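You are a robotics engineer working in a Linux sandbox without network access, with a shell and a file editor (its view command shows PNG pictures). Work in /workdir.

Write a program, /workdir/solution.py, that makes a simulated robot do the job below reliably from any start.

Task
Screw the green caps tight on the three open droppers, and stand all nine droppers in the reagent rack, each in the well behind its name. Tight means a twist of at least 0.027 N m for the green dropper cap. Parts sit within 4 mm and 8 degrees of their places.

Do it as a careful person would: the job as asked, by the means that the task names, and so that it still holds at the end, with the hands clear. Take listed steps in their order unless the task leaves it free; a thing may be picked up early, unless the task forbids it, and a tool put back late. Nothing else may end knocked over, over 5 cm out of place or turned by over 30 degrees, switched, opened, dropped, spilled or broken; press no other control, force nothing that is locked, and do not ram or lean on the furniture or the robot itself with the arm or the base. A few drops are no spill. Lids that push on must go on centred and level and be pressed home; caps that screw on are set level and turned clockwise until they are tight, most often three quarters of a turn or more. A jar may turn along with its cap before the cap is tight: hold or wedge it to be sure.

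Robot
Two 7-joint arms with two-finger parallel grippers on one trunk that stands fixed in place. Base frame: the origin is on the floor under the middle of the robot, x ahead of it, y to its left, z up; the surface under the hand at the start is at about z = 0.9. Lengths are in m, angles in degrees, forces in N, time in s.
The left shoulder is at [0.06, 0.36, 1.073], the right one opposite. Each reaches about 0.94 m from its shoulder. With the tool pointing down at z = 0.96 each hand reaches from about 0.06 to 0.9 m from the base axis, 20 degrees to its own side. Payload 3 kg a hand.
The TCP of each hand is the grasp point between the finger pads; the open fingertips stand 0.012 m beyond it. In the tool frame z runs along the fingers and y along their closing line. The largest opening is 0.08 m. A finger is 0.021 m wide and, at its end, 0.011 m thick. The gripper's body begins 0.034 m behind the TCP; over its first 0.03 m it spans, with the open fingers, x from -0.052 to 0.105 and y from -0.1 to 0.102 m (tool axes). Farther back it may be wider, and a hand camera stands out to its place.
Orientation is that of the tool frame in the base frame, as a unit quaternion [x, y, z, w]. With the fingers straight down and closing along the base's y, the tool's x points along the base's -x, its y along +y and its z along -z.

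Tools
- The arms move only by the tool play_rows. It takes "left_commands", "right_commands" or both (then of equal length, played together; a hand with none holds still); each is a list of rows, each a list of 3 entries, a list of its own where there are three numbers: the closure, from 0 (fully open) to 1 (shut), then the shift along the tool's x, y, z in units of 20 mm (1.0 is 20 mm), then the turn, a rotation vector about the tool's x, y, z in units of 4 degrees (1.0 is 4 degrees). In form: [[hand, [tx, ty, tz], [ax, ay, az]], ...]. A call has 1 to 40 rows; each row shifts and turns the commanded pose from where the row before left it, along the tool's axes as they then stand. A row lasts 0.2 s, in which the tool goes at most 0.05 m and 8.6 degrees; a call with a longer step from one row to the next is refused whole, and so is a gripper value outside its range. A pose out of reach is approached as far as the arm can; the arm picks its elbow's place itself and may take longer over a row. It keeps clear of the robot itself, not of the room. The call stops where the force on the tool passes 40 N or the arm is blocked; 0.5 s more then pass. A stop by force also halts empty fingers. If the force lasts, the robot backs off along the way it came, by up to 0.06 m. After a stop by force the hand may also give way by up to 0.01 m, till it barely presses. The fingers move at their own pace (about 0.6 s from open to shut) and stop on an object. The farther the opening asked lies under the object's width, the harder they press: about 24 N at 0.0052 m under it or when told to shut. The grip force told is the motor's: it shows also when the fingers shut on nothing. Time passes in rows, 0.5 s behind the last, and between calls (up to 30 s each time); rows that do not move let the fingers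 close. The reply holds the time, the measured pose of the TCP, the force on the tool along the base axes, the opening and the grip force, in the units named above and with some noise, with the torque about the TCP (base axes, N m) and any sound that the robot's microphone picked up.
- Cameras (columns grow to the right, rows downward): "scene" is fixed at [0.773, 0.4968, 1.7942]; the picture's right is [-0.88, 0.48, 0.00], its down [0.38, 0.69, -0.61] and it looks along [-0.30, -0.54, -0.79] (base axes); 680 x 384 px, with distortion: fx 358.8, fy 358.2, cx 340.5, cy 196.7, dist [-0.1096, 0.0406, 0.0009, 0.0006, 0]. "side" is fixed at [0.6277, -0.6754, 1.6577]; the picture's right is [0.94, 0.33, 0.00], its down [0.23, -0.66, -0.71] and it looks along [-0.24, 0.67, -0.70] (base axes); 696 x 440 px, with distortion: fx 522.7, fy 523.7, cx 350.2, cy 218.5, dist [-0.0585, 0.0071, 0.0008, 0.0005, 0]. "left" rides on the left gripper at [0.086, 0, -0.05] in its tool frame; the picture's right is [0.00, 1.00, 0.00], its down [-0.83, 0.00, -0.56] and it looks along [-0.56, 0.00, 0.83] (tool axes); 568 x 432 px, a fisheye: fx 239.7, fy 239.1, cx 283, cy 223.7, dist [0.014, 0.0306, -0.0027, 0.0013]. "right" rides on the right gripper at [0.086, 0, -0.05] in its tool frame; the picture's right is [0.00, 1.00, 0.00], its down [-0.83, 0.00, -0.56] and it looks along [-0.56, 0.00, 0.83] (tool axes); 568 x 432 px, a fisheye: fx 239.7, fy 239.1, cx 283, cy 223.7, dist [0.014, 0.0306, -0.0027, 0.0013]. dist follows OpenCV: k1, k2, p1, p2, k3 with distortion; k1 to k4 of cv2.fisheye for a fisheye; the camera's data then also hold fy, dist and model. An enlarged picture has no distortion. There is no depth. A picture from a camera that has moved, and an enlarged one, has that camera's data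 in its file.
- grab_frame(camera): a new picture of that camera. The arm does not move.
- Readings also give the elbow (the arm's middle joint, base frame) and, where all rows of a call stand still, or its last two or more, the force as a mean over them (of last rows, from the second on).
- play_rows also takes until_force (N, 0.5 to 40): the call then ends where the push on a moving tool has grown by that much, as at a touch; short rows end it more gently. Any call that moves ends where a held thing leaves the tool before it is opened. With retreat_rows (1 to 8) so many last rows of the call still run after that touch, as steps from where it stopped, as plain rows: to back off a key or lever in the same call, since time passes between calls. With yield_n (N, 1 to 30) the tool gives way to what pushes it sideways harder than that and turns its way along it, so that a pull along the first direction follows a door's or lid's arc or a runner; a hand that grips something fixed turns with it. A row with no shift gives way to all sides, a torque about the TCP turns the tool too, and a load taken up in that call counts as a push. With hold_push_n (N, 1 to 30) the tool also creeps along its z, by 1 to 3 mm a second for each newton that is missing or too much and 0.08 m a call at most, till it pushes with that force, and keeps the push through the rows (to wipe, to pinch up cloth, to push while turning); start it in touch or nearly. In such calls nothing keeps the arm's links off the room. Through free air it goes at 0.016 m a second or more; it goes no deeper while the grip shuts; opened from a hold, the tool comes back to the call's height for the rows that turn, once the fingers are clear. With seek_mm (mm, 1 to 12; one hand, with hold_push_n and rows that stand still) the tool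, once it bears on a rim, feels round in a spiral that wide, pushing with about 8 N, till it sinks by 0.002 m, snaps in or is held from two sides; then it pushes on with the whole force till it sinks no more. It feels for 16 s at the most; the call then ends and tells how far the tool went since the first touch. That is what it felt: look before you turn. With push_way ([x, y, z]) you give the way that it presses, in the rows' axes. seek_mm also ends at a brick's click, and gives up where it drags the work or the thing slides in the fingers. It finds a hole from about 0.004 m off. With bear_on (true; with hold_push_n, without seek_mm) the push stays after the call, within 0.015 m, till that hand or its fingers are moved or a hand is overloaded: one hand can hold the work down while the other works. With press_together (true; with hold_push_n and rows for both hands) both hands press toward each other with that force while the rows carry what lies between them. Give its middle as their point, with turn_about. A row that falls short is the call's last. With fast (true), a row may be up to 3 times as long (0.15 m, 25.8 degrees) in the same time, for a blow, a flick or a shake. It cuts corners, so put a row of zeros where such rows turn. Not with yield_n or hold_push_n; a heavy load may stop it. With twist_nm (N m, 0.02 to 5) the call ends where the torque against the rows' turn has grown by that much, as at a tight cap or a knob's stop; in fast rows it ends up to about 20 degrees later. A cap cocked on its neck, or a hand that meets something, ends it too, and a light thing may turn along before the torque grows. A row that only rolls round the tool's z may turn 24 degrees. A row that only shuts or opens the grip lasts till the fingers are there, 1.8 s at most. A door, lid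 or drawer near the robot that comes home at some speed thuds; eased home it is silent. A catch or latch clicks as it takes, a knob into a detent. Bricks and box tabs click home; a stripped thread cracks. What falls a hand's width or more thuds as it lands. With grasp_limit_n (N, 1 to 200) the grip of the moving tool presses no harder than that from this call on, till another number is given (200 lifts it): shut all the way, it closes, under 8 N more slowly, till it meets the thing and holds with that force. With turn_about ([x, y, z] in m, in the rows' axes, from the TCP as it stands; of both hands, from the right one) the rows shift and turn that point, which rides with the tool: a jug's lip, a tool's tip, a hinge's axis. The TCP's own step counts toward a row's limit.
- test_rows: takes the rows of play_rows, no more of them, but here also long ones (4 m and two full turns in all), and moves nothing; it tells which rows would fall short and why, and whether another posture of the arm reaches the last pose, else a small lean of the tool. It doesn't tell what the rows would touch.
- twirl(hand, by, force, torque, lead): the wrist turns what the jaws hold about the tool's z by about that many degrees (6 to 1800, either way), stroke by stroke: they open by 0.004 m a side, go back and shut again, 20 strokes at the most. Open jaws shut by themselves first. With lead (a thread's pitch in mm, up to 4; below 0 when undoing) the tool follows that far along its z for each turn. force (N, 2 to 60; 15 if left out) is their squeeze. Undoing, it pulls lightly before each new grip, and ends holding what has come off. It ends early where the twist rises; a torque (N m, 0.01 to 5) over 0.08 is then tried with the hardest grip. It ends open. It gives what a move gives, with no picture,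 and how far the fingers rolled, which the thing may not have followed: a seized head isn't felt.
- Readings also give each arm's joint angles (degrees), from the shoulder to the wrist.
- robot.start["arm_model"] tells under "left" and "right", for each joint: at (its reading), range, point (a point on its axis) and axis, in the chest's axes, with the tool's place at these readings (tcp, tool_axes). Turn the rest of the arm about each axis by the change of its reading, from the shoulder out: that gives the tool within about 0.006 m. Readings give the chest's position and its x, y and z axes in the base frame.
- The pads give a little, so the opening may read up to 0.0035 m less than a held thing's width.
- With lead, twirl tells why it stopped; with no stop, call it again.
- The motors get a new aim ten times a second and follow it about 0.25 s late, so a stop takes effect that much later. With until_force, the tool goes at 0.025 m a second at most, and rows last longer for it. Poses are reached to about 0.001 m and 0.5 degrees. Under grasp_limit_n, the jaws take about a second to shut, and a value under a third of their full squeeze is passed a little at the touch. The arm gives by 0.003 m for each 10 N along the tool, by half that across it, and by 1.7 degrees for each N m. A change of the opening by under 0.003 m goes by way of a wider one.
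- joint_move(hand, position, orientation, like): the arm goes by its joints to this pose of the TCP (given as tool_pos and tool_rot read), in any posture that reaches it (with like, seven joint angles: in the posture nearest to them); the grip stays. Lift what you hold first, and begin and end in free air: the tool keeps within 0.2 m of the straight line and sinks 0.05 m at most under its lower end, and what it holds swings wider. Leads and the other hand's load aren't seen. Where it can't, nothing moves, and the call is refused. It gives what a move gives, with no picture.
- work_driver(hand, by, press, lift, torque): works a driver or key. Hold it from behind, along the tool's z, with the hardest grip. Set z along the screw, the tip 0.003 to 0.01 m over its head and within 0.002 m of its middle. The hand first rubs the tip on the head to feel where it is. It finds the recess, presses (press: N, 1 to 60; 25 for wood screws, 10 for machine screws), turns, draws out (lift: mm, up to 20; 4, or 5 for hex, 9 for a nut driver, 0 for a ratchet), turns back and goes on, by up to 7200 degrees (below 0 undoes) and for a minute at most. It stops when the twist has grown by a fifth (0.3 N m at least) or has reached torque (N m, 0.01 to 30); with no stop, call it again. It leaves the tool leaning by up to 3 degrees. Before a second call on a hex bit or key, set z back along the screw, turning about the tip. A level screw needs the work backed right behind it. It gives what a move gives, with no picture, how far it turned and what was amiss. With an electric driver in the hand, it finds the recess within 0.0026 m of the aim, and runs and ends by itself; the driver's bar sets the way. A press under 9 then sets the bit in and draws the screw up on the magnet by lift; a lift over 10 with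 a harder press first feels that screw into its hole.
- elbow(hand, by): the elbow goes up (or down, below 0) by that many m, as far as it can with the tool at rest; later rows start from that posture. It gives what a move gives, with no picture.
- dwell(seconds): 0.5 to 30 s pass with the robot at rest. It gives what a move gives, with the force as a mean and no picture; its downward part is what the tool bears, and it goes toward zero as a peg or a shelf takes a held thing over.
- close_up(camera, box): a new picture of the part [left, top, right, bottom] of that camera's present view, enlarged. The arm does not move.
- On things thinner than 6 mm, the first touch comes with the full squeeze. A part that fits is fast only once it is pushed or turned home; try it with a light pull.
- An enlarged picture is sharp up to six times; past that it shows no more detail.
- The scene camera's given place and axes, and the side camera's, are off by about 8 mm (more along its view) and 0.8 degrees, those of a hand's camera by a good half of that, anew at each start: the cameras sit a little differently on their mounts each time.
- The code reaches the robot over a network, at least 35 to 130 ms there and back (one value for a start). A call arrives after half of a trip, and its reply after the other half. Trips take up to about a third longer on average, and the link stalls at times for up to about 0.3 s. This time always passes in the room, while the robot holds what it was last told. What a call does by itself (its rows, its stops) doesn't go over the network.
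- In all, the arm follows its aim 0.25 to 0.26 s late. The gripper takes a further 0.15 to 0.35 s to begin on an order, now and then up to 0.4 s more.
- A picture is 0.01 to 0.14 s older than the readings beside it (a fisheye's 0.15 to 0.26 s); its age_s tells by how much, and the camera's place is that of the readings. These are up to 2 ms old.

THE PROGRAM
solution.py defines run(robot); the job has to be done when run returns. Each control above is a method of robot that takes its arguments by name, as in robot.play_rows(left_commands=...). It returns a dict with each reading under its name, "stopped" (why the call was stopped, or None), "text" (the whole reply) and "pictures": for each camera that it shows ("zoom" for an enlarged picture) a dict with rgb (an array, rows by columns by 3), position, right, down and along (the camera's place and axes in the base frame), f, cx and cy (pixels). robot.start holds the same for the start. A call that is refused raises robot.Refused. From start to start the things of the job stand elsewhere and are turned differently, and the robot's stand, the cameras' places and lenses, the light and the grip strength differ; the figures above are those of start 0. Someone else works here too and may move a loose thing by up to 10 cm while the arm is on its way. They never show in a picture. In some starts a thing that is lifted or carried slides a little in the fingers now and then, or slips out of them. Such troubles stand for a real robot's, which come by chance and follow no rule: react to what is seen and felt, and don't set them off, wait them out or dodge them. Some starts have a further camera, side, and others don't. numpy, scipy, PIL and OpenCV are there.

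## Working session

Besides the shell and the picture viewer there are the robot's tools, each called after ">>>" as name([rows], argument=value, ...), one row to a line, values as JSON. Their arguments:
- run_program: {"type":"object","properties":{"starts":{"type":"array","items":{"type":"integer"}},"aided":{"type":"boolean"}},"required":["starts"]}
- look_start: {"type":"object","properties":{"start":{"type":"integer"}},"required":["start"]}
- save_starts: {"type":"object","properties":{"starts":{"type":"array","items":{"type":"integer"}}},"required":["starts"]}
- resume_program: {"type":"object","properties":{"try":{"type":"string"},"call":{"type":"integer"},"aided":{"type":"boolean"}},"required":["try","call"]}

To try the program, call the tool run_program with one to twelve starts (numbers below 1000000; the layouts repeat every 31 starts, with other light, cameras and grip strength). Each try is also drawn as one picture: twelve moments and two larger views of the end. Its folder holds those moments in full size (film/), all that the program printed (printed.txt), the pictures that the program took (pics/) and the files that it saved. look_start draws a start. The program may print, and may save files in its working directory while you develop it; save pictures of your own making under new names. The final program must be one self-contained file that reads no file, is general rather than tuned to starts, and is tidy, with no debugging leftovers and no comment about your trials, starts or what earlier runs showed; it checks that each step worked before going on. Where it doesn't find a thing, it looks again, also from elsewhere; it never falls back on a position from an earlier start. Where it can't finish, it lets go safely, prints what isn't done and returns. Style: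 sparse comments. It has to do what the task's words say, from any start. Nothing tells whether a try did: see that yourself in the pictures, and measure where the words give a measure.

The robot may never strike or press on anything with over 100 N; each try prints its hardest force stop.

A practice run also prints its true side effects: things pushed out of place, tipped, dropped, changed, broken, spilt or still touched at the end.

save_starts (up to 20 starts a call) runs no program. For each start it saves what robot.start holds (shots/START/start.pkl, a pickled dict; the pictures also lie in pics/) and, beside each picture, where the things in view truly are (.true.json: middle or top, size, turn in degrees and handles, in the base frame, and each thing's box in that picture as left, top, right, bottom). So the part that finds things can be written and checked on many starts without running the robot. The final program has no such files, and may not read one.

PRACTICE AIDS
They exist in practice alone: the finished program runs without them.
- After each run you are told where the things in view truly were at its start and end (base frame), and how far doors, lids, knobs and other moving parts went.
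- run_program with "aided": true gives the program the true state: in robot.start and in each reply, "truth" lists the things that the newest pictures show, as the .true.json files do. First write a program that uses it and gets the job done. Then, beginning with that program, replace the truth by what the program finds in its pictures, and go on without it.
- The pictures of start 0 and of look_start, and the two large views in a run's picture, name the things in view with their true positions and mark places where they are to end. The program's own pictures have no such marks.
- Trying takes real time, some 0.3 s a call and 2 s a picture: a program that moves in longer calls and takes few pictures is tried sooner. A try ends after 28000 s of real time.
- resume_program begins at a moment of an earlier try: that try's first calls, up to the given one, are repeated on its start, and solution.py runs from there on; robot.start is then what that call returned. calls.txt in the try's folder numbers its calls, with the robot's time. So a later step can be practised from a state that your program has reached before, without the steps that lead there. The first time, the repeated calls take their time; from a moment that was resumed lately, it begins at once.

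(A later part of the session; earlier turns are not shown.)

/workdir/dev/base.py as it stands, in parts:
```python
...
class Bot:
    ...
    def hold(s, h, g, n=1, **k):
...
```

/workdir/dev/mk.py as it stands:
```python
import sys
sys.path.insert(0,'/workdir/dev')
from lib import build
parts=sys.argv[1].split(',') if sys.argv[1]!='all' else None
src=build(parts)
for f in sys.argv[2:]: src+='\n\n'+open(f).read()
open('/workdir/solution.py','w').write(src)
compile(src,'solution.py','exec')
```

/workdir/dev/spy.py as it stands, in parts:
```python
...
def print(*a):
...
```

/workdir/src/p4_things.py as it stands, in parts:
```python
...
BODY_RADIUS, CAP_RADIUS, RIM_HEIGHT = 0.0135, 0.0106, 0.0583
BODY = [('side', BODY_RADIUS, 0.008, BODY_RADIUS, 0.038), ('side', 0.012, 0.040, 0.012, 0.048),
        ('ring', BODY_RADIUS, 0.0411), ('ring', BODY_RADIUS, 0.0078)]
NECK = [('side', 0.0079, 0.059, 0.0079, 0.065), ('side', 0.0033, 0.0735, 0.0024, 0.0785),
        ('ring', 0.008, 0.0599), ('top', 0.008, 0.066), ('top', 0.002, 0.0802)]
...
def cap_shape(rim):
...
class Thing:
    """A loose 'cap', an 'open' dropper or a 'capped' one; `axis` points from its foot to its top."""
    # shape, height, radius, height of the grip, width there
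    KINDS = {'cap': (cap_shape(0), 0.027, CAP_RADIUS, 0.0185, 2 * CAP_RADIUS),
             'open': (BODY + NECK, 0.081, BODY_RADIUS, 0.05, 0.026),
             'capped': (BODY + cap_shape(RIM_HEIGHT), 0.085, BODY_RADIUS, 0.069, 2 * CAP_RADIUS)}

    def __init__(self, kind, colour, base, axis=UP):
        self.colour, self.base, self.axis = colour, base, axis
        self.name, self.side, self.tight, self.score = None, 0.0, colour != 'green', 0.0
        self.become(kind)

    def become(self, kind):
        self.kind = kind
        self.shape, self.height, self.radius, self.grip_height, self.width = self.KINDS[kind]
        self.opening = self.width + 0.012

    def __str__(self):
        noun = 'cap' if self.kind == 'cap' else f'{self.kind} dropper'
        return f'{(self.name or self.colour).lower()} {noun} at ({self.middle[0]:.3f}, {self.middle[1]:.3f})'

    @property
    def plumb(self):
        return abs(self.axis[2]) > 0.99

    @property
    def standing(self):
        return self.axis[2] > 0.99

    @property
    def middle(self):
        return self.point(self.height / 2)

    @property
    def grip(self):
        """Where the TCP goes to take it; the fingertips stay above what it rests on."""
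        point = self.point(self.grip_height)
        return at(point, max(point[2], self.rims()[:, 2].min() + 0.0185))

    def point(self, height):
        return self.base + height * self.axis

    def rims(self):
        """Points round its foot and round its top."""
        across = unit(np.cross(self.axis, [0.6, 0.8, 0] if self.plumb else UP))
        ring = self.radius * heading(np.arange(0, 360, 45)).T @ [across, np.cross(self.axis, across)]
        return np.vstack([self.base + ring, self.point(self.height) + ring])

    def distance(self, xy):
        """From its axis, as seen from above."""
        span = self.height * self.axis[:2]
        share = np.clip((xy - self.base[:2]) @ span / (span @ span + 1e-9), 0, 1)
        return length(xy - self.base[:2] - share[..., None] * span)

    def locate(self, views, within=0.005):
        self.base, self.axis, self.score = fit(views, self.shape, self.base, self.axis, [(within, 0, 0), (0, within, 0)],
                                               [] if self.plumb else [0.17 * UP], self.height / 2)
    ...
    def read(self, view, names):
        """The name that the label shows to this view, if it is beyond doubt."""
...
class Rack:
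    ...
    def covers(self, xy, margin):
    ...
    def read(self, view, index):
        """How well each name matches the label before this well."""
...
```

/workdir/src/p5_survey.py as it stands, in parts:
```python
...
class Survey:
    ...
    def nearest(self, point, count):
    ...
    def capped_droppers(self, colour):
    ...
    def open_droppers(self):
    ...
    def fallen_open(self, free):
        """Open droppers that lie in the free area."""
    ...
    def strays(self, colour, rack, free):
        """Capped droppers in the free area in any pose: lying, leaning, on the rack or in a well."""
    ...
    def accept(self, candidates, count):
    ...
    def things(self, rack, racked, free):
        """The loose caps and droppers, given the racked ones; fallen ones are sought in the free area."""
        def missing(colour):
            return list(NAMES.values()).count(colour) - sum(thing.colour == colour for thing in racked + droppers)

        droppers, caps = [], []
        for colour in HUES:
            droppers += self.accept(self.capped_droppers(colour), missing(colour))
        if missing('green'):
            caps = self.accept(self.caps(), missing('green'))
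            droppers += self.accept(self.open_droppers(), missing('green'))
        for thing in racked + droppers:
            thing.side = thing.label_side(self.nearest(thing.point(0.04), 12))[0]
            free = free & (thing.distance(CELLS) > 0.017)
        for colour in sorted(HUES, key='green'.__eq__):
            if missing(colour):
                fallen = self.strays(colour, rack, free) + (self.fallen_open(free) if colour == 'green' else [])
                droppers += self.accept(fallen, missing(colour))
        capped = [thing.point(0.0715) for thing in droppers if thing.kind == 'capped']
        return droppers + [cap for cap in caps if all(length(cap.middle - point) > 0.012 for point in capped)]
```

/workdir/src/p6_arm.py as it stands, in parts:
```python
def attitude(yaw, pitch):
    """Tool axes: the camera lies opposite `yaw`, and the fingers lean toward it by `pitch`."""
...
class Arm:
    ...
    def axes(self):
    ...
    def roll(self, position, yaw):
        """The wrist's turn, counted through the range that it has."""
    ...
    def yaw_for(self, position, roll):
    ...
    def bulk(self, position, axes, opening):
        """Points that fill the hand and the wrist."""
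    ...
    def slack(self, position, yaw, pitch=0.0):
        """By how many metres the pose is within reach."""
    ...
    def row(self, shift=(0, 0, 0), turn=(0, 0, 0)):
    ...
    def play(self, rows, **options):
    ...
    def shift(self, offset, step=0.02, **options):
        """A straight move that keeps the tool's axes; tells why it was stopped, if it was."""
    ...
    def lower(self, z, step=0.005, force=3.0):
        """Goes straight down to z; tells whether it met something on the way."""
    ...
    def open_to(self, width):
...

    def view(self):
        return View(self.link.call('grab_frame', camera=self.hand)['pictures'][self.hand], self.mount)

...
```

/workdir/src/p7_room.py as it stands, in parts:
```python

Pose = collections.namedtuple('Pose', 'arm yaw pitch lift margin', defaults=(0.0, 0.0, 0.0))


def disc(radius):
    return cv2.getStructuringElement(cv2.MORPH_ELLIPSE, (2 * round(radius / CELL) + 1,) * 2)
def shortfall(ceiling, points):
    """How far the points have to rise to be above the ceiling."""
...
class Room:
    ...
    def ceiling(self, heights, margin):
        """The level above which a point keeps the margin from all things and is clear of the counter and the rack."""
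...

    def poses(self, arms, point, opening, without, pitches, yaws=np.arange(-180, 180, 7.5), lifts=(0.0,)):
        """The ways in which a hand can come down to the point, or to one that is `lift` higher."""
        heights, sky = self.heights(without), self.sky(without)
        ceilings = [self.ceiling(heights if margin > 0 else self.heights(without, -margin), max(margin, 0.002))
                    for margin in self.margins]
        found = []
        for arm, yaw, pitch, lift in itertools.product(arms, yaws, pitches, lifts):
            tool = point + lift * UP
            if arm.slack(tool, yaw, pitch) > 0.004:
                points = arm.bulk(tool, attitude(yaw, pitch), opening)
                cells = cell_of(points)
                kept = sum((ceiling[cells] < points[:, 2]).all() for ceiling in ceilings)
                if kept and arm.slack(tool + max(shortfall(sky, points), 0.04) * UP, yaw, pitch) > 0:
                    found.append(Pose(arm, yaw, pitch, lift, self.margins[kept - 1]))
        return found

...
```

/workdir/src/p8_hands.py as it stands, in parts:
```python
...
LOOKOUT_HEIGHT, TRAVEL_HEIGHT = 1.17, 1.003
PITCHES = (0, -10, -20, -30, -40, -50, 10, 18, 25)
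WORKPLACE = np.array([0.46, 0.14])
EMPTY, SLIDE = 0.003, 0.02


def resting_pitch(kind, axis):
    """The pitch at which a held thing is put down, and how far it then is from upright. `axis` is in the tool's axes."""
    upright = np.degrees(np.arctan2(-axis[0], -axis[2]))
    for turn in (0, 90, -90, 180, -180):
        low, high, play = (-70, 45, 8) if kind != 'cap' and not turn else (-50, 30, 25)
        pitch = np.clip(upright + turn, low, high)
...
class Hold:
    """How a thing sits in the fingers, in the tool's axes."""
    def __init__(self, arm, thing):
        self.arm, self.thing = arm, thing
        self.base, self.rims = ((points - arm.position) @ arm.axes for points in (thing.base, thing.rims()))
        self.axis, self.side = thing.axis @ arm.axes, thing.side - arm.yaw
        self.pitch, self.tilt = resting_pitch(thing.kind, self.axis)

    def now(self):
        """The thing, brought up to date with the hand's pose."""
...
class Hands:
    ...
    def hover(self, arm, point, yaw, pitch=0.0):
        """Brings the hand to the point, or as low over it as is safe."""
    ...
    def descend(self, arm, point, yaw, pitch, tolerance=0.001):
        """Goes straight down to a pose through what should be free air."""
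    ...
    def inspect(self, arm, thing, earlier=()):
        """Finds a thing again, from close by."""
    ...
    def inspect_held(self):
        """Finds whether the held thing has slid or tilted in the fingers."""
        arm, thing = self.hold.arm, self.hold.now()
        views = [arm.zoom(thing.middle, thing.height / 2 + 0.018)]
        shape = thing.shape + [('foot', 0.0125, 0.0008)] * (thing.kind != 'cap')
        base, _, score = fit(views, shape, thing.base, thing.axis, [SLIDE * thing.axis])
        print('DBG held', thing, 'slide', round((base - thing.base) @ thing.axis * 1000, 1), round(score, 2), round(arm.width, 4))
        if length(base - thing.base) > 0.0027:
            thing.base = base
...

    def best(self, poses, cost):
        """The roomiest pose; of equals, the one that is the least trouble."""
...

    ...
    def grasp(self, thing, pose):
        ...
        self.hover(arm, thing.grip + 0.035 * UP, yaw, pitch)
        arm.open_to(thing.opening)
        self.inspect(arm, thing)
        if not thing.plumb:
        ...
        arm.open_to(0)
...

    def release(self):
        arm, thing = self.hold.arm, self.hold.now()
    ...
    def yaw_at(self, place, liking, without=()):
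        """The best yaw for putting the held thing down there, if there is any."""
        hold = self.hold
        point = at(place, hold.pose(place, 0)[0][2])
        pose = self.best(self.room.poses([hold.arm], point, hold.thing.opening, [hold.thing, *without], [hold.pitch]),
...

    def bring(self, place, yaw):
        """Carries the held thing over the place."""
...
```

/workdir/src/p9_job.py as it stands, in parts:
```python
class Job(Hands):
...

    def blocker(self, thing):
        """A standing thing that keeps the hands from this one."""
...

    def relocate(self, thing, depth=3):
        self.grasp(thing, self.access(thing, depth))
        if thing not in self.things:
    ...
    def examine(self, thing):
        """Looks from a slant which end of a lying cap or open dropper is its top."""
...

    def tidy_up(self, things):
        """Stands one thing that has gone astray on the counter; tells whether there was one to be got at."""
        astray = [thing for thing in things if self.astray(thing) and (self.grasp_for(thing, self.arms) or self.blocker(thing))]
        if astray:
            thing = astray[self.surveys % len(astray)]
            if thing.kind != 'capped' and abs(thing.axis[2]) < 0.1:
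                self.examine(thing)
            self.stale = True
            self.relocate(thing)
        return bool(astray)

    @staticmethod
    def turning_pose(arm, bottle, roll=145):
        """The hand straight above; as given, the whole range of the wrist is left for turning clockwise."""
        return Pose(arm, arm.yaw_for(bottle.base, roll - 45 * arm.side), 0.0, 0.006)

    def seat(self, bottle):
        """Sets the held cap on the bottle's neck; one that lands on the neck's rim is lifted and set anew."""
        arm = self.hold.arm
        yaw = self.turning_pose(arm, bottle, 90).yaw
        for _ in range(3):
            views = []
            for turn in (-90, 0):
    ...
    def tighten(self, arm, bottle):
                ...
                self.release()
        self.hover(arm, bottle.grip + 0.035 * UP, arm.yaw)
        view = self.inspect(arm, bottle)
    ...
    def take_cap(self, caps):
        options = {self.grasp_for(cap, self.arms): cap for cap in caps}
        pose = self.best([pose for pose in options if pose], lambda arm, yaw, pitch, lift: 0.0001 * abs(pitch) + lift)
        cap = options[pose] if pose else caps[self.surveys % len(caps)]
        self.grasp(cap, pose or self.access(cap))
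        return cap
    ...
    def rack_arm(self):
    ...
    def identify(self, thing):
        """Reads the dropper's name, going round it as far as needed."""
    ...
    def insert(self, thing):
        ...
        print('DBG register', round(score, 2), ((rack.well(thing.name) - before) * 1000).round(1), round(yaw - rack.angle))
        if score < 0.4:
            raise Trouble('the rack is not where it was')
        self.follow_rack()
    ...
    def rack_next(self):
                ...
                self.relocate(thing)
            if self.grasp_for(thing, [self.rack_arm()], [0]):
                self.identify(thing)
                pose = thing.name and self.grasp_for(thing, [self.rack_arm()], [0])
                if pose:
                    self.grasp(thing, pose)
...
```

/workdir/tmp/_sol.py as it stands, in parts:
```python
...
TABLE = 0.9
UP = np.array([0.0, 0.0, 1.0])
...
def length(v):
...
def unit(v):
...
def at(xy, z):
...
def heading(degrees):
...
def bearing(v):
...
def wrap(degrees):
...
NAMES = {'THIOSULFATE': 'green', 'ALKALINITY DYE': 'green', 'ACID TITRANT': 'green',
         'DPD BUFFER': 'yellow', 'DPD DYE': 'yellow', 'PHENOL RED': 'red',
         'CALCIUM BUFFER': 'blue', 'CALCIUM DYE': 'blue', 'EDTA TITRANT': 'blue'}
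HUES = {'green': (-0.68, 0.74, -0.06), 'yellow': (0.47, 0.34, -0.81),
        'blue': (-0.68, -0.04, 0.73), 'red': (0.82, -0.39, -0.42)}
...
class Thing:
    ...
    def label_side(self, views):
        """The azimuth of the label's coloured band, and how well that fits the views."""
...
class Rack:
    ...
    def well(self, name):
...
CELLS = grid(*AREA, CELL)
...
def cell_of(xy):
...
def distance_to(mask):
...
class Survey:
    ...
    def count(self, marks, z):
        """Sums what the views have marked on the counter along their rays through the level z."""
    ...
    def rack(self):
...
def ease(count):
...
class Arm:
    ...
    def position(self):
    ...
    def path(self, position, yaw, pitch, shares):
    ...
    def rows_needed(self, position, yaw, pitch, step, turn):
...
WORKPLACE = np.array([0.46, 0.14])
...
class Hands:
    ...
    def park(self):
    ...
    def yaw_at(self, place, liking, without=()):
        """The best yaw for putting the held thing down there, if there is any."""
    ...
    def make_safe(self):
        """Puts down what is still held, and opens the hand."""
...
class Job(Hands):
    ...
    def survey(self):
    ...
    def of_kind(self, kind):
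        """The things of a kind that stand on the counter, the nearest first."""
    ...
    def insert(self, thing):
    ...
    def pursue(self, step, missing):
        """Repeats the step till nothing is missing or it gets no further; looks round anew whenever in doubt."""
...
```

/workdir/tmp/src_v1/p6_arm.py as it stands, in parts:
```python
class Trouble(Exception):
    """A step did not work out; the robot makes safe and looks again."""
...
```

```bash
cd /workdir; cp -r src tmp/src_025; python3 - <<'E'
def edit(p, *pairs):
    s=open(p).read()
    for a,b in pairs:
        assert s.count(a)==1,(p,a,s.count(a))
        s=s.replace(a,b)
    open(p,'w').write(s)

edit('src/p4_things.py',
("""    # shape, height, radius, height of the grip, width there
    KINDS = {'cap': (cap_shape(0), 0.027, CAP_RADIUS, 0.0185, 2 * CAP_RADIUS),
             'open': (BODY + NECK, 0.081, BODY_RADIUS, 0.05, 0.026),
             'capped': (BODY + cap_shape(RIM_HEIGHT), 0.085, BODY_RADIUS, 0.069, 2 * CAP_RADIUS)}
""","""    # shape, height, radius, height of the usual grip
    KINDS = {'cap': (cap_shape(0), 0.027, CAP_RADIUS, 0.0185),
             'open': (BODY + NECK, 0.081, BODY_RADIUS, 0.05),
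             'capped': (BODY + cap_shape(RIM_HEIGHT), 0.085, BODY_RADIUS, 0.069)}
"""),
("""        self.shape, self.height, self.radius, self.grip_height, self.width = self.KINDS[kind]
        self.opening = self.width + 0.012
""","""        self.shape, self.height, self.radius, self.grip_height = self.KINDS[kind]
"""),
("""    @property
    def grip(self):
        \"\"\"Where the TCP goes to take it; the fingertips stay above what it rests on.\"\"\"
        point = self.point(self.grip_height)
        return at(point, max(point[2], self.rims()[:, 2].min() + 0.0185))

    def point(self, height):
        return self.base + height * self.axis
""","""    @property
    def level(self):
        return abs(self.axis[2]) < 0.1

    def point(self, height):
        return self.base + height * self.axis

    def spine(self):
        return self.base + np.outer(np.linspace(0.008, self.height - 0.008, 7), self.axis)

    def grip(self, height):
        \"\"\"Where the TCP goes to take it at that height; the fingertips stay above what it rests on.\"\"\"
        point = self.point(height)
        return at(point, max(point[2], self.rims()[:, 2].min() + 0.0185))

    def opening(self, height, skew):
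        width = 2 * CAP_RADIUS if self.kind == 'cap' or height > 0.06 else 0.026
        cos, sin = heading(abs(skew))
        return (width + 0.021 * sin) / cos + 0.012

    def grips(self):
        \"\"\"Heights and skews at which the fingers can take it; in closing they turn it by the skew.\"\"\"
        if self.plumb:
            return [(self.grip_height, 0), (self.grip_height + 0.005, 0)]
        end = 0.055 if self.kind == 'open' else self.height
        return [(height, skew) for height in (self.grip_height, 0.045, 0.03, 0.014) for skew in (0, -20, 20, -40, 40)
                if height <= self.grip_height and 0.0006 * abs(skew) <= min(height, end - height)]
"""))

edit('src/p7_room.py',
("""Pose = collections.namedtuple('Pose', 'arm yaw pitch lift margin', defaults=(0.0, 0.0, 0.0))


""",""),
(open('src/p7_room.py').read().split("    def poses(")[1].join(["    def poses(",""]),
'''    def gauge(self, without):
        """A function that tells what margin a hand keeps in coming down to a pose; -inf if it can't get there."""
        heights, sky = self.heights(without), self.sky(without)
        ceilings = [self.ceiling(heights if margin > 0 else self.heights(without, -margin), max(margin, 0.002))
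                    for margin in self.margins]

        def margin(arm, point, yaw, pitch, opening):
            if arm.slack(point, yaw, pitch) > 0.004:
                points = arm.bulk(point, attitude(yaw, pitch), opening)
                cells = cell_of(points)
                kept = sum((ceiling[cells] < points[:, 2]).all() for ceiling in ceilings)
                if kept and arm.slack(point + max(shortfall(sky, points), 0.04) * UP, yaw, pitch) > 0:
                    return self.margins[kept - 1]
            return -np.inf
        return margin

    def gaps(self, without):
        """How far each place is from the next obstacle."""
        return distance_to((self.heights(without) > 0.92) | self.rack.covers(CELLS, 0))

    def space(self, without):
        """The same for a turning hand, which sweeps a wide circle higher up."""
        return np.minimum(self.gaps(without), distance_to(self.heights(without) > 1.0) - 0.075)
'''))

s=open('src/p8_hands.py').read()
old_best=s[s.index("    def best(self"):s.index("    def release(self)")]
edit('src/p8_hands.py',
("""PITCHES = (0, -10, -20, -30, -40, -50, 10, 18, 25)
""","""YAWS, PITCHES = np.arange(-180, 180, 7.5), (0, -10, -20, -30, -40, -50, 10, 18, 25)
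"""),
("""EMPTY, SLIDE = 0.003, 0.02


def resting_pitch(kind, axis):
    \"\"\"The pitch at which a held thing is put down, and how far it then is from upright. `axis` is in the tool's axes.\"\"\"
    upright = np.degrees(np.arctan2(-axis[0], -axis[2]))
    for turn in (0, 90, -90, 180, -180):
""","""EMPTY, SLIDE, STROKE = 0.003, 0.02, 0.04
Pose = collections.namedtuple('Pose', 'arm yaw pitch height skew merit', defaults=(0.0, 0.0))


def best(poses):
    return max((pose for pose in poses if pose.merit > -np.inf), key=lambda pose: pose.merit, default=None)


def resting_pitch(kind, axis, height):
    \"\"\"The pitch at which a thing held at that height is put down, and its tilt then. `axis` is in the tool's axes.\"\"\"
    upright = np.degrees(np.arctan2(-axis[0], -axis[2]))
    for turn in (0, 90, -90, 180, -180) if kind == 'cap' or height > 0.038 else (90, -90):
"""),
("""        self.pitch, self.tilt = resting_pitch(thing.kind, self.axis)
""","""        self.pitch, self.tilt = resting_pitch(thing.kind, self.axis, -self.base @ self.axis)
        self.opening = arm.width + 0.0128
"""),
(old_best,'''    def effort(self, arm, point, yaw):
        return 0.0005 * (arm is not self.active) + 4e-6 * abs(arm.roll(point, yaw) - arm.roll(arm.position, arm.yaw))

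    def grasp_for(self, thing, without=(), arms=None, pitches=PITCHES):
        """The best way to take the thing; one that doesn't stand is taken so that it can be turned upright, if possible."""
        margin, gaps = self.room.gauge([thing, *without]), self.room.gaps([thing, *without])
        failed = [pose for point, pose in self.failed if length(point - thing.middle) < 0.01]
        pitches = pitches if thing.standing else range(-50, 31, 5 + 5 * thing.plumb)
        poses = []
        for height, skew in thing.grips():
            point, opening = thing.grip(height), thing.opening(height, skew)
            turned = point + Rotation.from_euler('z', skew, degrees=True).apply(thing.spine() - point)
            if gaps[cell_of(turned)].min() < min(gaps[cell_of(thing.spine())].min(), thing.radius) - 0.001:
                continue
            yaws = YAWS if thing.plumb else bearing(thing.axis) + skew + np.array([0, 180])
            for arm, yaw, pitch in itertools.product(arms or self.arms, yaws, pitches):
                cost = self.effort(arm, point, yaw)
                cost += 0.015 * sum(arm is old.arm and abs(wrap(yaw - old.yaw)) + 2 * abs(pitch - old.pitch) < 35 for old in failed)
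                if thing.standing:
                    cost += 0.7 * (height - thing.grip_height) + 0.0001 * abs(pitch) + 0.002 * bool(pitch)
                else:
                    resting, tilt = resting_pitch(thing.kind, thing.axis @ attitude(yaw - skew, pitch), height)
                    cost += 0.0003 * tilt + 0.00005 * abs(resting) + 0.0002 * abs(skew)
                    cost += 0.1 * abs(height - (0.03 if tilt > 45 else thing.grip_height))
                poses.append(Pose(arm, yaw, pitch, height, skew, margin(arm, point, yaw, pitch, opening) - cost))
        return best(poses)

    def grasp(self, thing, pose):
        arm, yaw, pitch, height, skew, _ = pose
        print('DBG grasp', thing, arm.hand, *np.round(pose[1:], 3), thing.axis.round(2), np.round(arm.read('joint angles'))[[0, 2]])
        self.failed.append((thing.middle, pose))
        self.hover(arm, thing.grip(height) + 0.035 * UP, yaw, pitch)
        arm.open_to(thing.opening(height, skew))
        self.inspect(arm, thing)
        if not thing.plumb:
            yaw += wrap(2 * (bearing(thing.axis) + skew - yaw)) / 2
        point = thing.grip(height)
        for z in (thing.rims()[:, 2].max() + 0.017, point[2]):
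            self.descend(arm, at(point, z), yaw, pitch, 0.0015)
        if skew:
            arm.close_slowly()
        arm.open_to(0)
        print('DBG   width', round(arm.width, 4), ((arm.position - point) @ arm.axes * 1000).round(1))
        if not 0.016 < arm.width < 2 * thing.radius + 0.002:
            raise Trouble(f'the fingers did not get hold of the {thing}')
        self.failed.pop()
        # The closing fingers have centred it and set it square.
        closing, point = arm.axes[:, 1], thing.point(height)
        thing.axis = unit(thing.axis - closing * (thing.axis @ closing))
        thing.base = point + closing * ((arm.position - point) @ closing) - height * thing.axis
        self.hold = Hold(arm, thing)

    def rolling_way(self, thing):
        """The direction in which a lying thing gains the most room by rolling, if it gains any."""
        gaps, across = self.room.gaps([thing]), unit(np.cross(thing.axis, UP))
        ways = [0 * across, across, -across]
        return ways[np.argmax([np.mean(gaps[cell_of(thing.spine() + 0.015 * way)] ** 0.5) for way in ways])]

    @staticmethod
    def stroke_start(thing, way, height, yaw, pitch):
        """Where the TCP is when the shut fingers come to bear on a lying thing, behind its crest."""
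        tips = np.array([(0.0105, 0, 0.012), (-0.0105, 0, 0.012)]) @ attitude(yaw, pitch).T
        return thing.point(height) + thing.radius * UP - 0.006 * way - (tips[np.argmin(tips[:, 2])] if pitch else tips.mean(0))

    def stroke_for(self, thing, without=()):
        """The best way to roll a lying thing off what it lies against."""
        way, margin, poses = self.rolling_way(thing), self.room.gauge([thing, *without]), []
        if thing.level and way.any():
            height = min(0.025, thing.height / 2)
            for arm, yaw, pitch in itertools.product(self.arms, bearing(way) + np.arange(0, 360, 15), (0, -15, -25)):
                point = self.stroke_start(thing, way, height, yaw, pitch)
                kept = min(margin(arm, point + share * STROKE * way, yaw, pitch, 0) for share in (0, 0.5, 1))
                poses.append(Pose(arm, yaw, pitch, height, 0, kept - self.effort(arm, point, yaw) - 0.0005 * abs(pitch)))
        return best(poses)

    def stroke(self, thing, pose):
        arm, yaw, pitch, height, _, _ = pose
        way = self.rolling_way(thing)
        print('DBG stroke', thing, arm.hand, *np.round(pose[1:], 3), thing.axis.round(2), way.round(2))
        self.hover(arm, self.stroke_start(thing, way, height, yaw, pitch) + 0.03 * UP, yaw, pitch)
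        arm.open_to(thing.opening(height, 0))
        self.inspect(arm, thing)
        arm.open_to(0)
        point = self.stroke_start(thing, way, height, yaw, pitch)
        self.descend(arm, point + 0.005 * UP, yaw, pitch)
        if not arm.lower(point[2] - 0.006, 0.001, 2.5):
            raise Trouble(f'the fingers did not meet the {thing}')
        print('DBG   touch', ((arm.position - point) * 1000).round(1), arm.read('wrist_force'))
        arm.shift(STROKE * way, 0.008)
        print('DBG   after', ((arm.position - point) * 1000).round(1), arm.read('wrist_force'))

'''),
("""        arm, thing = self.hold.arm, self.hold.now()
        self.hold = None
""","""        arm, thing, opening = self.hold.arm, self.hold.now(), self.hold.opening
        self.hold = None
"""),
("""        arm.open_to(thing.opening)
        if thing.standing:""","""        arm.open_to(opening)
        if thing.standing:"""),
(s[s.index("        hold = self.hold\n        point = at(place"):s.index("    def bring(")],
"""        hold, arm = self.hold, self.hold.arm
        margin, point = self.room.gauge([hold.thing, *without]), at(place, hold.pose(place, 0)[0][2])
        merits = [margin(arm, point, yaw, hold.pitch, hold.opening) - 2e-5 * abs(wrap(yaw - liking))
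                  + 0.1 * min(arm.slack(point, yaw, hold.pitch), 0.04) for yaw in YAWS]
        return YAWS[np.argmax(merits)] if max(merits) > -np.inf else None

"""))

edit('src/p6_arm.py',
("""    def view(self):""","""    def close_slowly(self):
        rows = []
        for width in np.arange(self.width - 0.004, 0.02, -0.004):
            self.closure = float(1 - width / self.OPENING)
            rows.append(self.row())
        self.play(rows + [self.row()])

    def view(self):"""))

s=open('src/p9_job.py').read()
edit('src/p9_job.py',
(s[s.index("    def blocker("):s.index("    def relocate(")],
'''    def blocker(self, thing, way_for):
        """A standing thing that keeps the hands from this one."""
        others = sorted((other for other in self.room.things if other is not thing and other.standing),
                        key=lambda other: other.distance(thing.middle[:2]) - other.height)[:6]
        if others and way_for(thing, others):
            return next(other for count, other in enumerate(others, 1) if way_for(thing, others[:count]))

    def feasible(self, thing, way_for):
        return bool(way_for(thing) or self.blocker(thing, way_for))

    def access(self, thing, way_for, depth=3):
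        """The pose that `way_for` finds for the thing, once what stands in its way has been moved off."""
        for _ in range(7):
            pose = way_for(thing)
            other = depth and not pose and self.blocker(thing, way_for)
            if not other:
                break
            self.relocate(other, depth - 1)
        if not pose:
            raise Trouble(f'no hand gets at the {thing}')
        return pose

'''),
("self.grasp(thing, self.access(thing, depth))","self.grasp(thing, self.access(thing, self.grasp_for, depth))"),
(s[s.index("    def tidy_up("):s.index("    def seat(")],
'''    def tidy_up(self, things):
        """Takes one step toward standing what has gone astray on the counter; tells whether there was one to take."""
        astray = [thing for thing in things if self.astray(thing)]
        for thing in np.roll(astray, self.surveys):
            if self.feasible(thing, self.grasp_for):
                if thing.kind != 'capped' and thing.level:
                    self.examine(thing)
                self.relocate(thing)
            elif self.feasible(thing, self.stroke_for):
                self.stroke(thing, self.access(thing, self.stroke_for))
            else:
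                continue
            self.stale = True
            return True
        return False

    @staticmethod
    def turning_pose(arm, bottle, roll=145):
        """The hand straight above; as given, the whole range of the wrist is left for turning clockwise."""
        return Pose(arm, arm.yaw_for(bottle.base, roll - 45 * arm.side), 0.0, 0.075)

'''),
("self.hover(arm, bottle.grip + 0.035 * UP, arm.yaw)","self.hover(arm, bottle.point(0.104), arm.yaw)"),
("""        options = {self.grasp_for(cap, self.arms): cap for cap in caps}
        pose = self.best([pose for pose in options if pose], lambda arm, yaw, pitch, lift: 0.0001 * abs(pitch) + lift)
""","""        options = {self.grasp_for(cap): cap for cap in caps}
        pose = best(pose for pose in options if pose)
"""),
("pose or self.access(cap))","pose or self.access(cap, self.grasp_for))"),
("if score < 0.4:\n            raise Trouble('the rack is not","if score < 0.3:\n            raise Trouble('the rack is not"),
("""            if self.grasp_for(thing, [self.rack_arm()], [0]):
                self.identify(thing)
                pose = thing.name and self.grasp_for(thing, [self.rack_arm()], [0])
""","""            if self.grasp_for(thing, (), [self.rack_arm()], [0]):
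                self.identify(thing)
                pose = thing.name and self.grasp_for(thing, (), [self.rack_arm()], [0])
"""))
E
grep -n "\.grip\b\|\.opening\b\|\.width\b" src/*.py | grep -v "arm.width\|self.width" | cut -c1-150; tail -5 src/p7_room.py; head -5 src/p7_room.py
```

```text
src/p8_hands.py:168:            point, opening = thing.grip(height), thing.opening(height, skew)
src/p8_hands.py:189:        self.hover(arm, thing.grip(height) + 0.035 * UP, yaw, pitch)
src/p8_hands.py:190:        arm.open_to(thing.opening(height, skew))
src/p8_hands.py:194:        point = thing.grip(height)
src/p8_hands.py:238:        arm.open_to(thing.opening(height, 0))
src/p8_hands.py:250:        arm, thing, opening = self.hold.arm, self.hold.now(), self.hold.opening
src/p8_hands.py:264:        merits = [margin(arm, point, yaw, hold.pitch, hold.opening) - 2e-5 * abs(wrap(yaw - liking))
        return distance_to((self.heights(without) > 0.92) | self.rack.covers(CELLS, 0))

    def space(self, without):
        """The same for a turning hand, which sweeps a wide circle higher up."""
        return np.minimum(self.gaps(without), distance_to(self.heights(without) > 1.0) - 0.075)


def disc(radius):
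    return cv2.getStructuringElement(cv2.MORPH_ELLIPSE, (2 * round(radius / CELL) + 1,) * 2)
```

```bash
cd /workdir; cat > dev/ed.py <<'E'
def edit(p, *pairs):
    p='/workdir/src/'+p if '/' not in p else p
    s=open(p).read()
    for a,b in pairs:
        assert s.count(a)==1,(p,a,s.count(a))
        s=s.replace(a,b)
    open(p,'w').write(s)
def between(p,a,b):
    s=open('/workdir/src/'+p).read(); i=s.index(a)
    return s[i:s.index(b,i)] if b else s[i:]
E
python3 - <<'E'
import sys; sys.path.insert(0,'dev')
from ed import *
edit('p5_survey.py',
(between('p5_survey.py',"        droppers, caps = [], []\n","        capped = [thing.point"),
"""        droppers, caps, upright = [], [], []
        for colour in HUES:
            droppers += self.accept(self.capped_droppers(colour), missing(colour))
        if missing('green'):
            caps = self.accept(self.caps(), missing('green'))
            upright = self.open_droppers()
            droppers += self.accept([thing for thing in upright if free[cell_of(thing.base)]], missing('green'))
        for thing in racked + droppers:
            free = free & (thing.distance(CELLS) > 0.017)
        for colour in sorted(HUES, key='green'.__eq__):
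            if missing(colour) and free.any():
                fallen = self.strays(colour, rack, free) + (self.fallen_open(free) if colour == 'green' else [])
                droppers += self.accept(fallen, missing(colour))
        droppers += self.accept(upright, missing('green'))
        for thing in racked + [thing for thing in droppers if thing.standing]:
            thing.side = thing.label_side(self.nearest(thing.point(0.04), 12))[0]
"""))
E
cat > dev/drop2.py <<'E'
def _drop(job, place, rng, share=None):
    hold = job.hold; arm = hold.arm
    yaw = job.yaw_at(place, arm.yaw) or arm.yaw
    move = job.link.move
    class Done(Exception): pass
    def cut(goals, **k):
        goal = goals.get(arm)
        if goal is not None and length(goal[0][:2] - arm.position[:2]) > 0.03:
            s = float(np.clip(rng.uniform(-0.5, 1.1), 0.0, 0.98)) if share is None else share
            n = int(np.ceil(arm.rows_needed(*goal, 0.04, 15))) + 2
            rows = arm.rows(arm.path(*goal, ease(n)))[:36]
            for r in rows[max(int(s * len(rows)) - 1, 0):]: r[0] = 1 - (arm.width + 0.008) / 0.08
            arm.play(rows + [[rows[-1][0], [0, 0, 0], [0, 0, 0]]] * 3, fast=True)
            print('DBG INJECTED DROP', hold.thing, round(s, 2))
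            raise Done
        return move(goals, **k)
    job.link.move = cut
    try:
        job.hover(arm, *hold.pose(place, yaw))
    except Done: pass
    finally: del job.link.move
    job.hold = None; job.stale = True
    arm.open_to(0.035)

def _recover(job, label):
    t0, s0 = job.link.reading['time_s'], job.surveys
    def missing(): return job.expected - len(job.racked) - sum(not job.astray(t) for t in job.things)
    def step():
        if not job.tidy_up(job.things): raise Trouble('nothing to be seen or got at')
    job.pursue(step, missing)
    ok = missing() <= 0
    print('RESULT', label, 'ok' if ok else 'FAILED', job.surveys - s0, round(job.link.reading['time_s'] - t0))
    job.results.append(label[0:4] + (str(job.surveys - s0) if ok else 'X'))
    if not ok: job.expected -= missing()

def run(robot):
    rng = np.random.default_rng(int(abs(robot.start['left_tool_pos'][0] * 1e4 + robot.start['right_tool_pos'][1] * 1e6)) + SEED)
    job = Job(robot); job.PATIENCE = 6; job.results = []; job.expected = 12
    job.survey()
    job.rack.names = ['CALCIUM BUFFER', 'CALCIUM DYE', 'EDTA TITRANT', 'DPD BUFFER', 'DPD DYE', 'PHENOL RED', 'THIOSULFATE', 'ALKALINITY DYE', 'ACID TITRANT']
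    def name(t):
        t.name = t.name or next(n for n in NAMES if NAMES[n] == t.colour and n not in job.racked and all(o.name != n for o in job.things))
    for kind in PLAN:
        try:
            pool = [t for t in job.of_kind('capped' if kind == 'rack' else kind) if job.grasp_for(t, (), *(([job.rack_arm()], [0]) if kind in ('capped', 'rack') else ()))]
            if kind == 'rack': pool = [t for t in pool if t.colour == 'blue'] or pool
            t = pool[rng.integers(min(len(pool), 3))]
            if kind in ('capped', 'rack'):
                name(t); job.grasp(t, job.grasp_for(t, (), [job.rack_arm()], [0]))
                if kind == 'rack':
                    job.insert(t); continue
                _drop(job, job.rack.well(t.name), rng)
            else:
                job.grasp(t, job.grasp_for(t))
                _drop(job, at(WORKPLACE if t.base[0] > 0.55 else (0.68, 0.15), TABLE + 0.097 * (kind == 'cap')), rng)
        except Trouble as e:
            print('setup', e); job.stale = True; job.make_safe()
        _recover(job, kind)
    job.park()
    print(*job.results)
SEED = 0
PLAN = ['cap', 'open', 'rack', 'rack', 'capped', 'capped', 'rack', 'capped']
E
python3 dev/mk.py all dev/drop2.py dev/spy.py
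```

```text
(no output)
```

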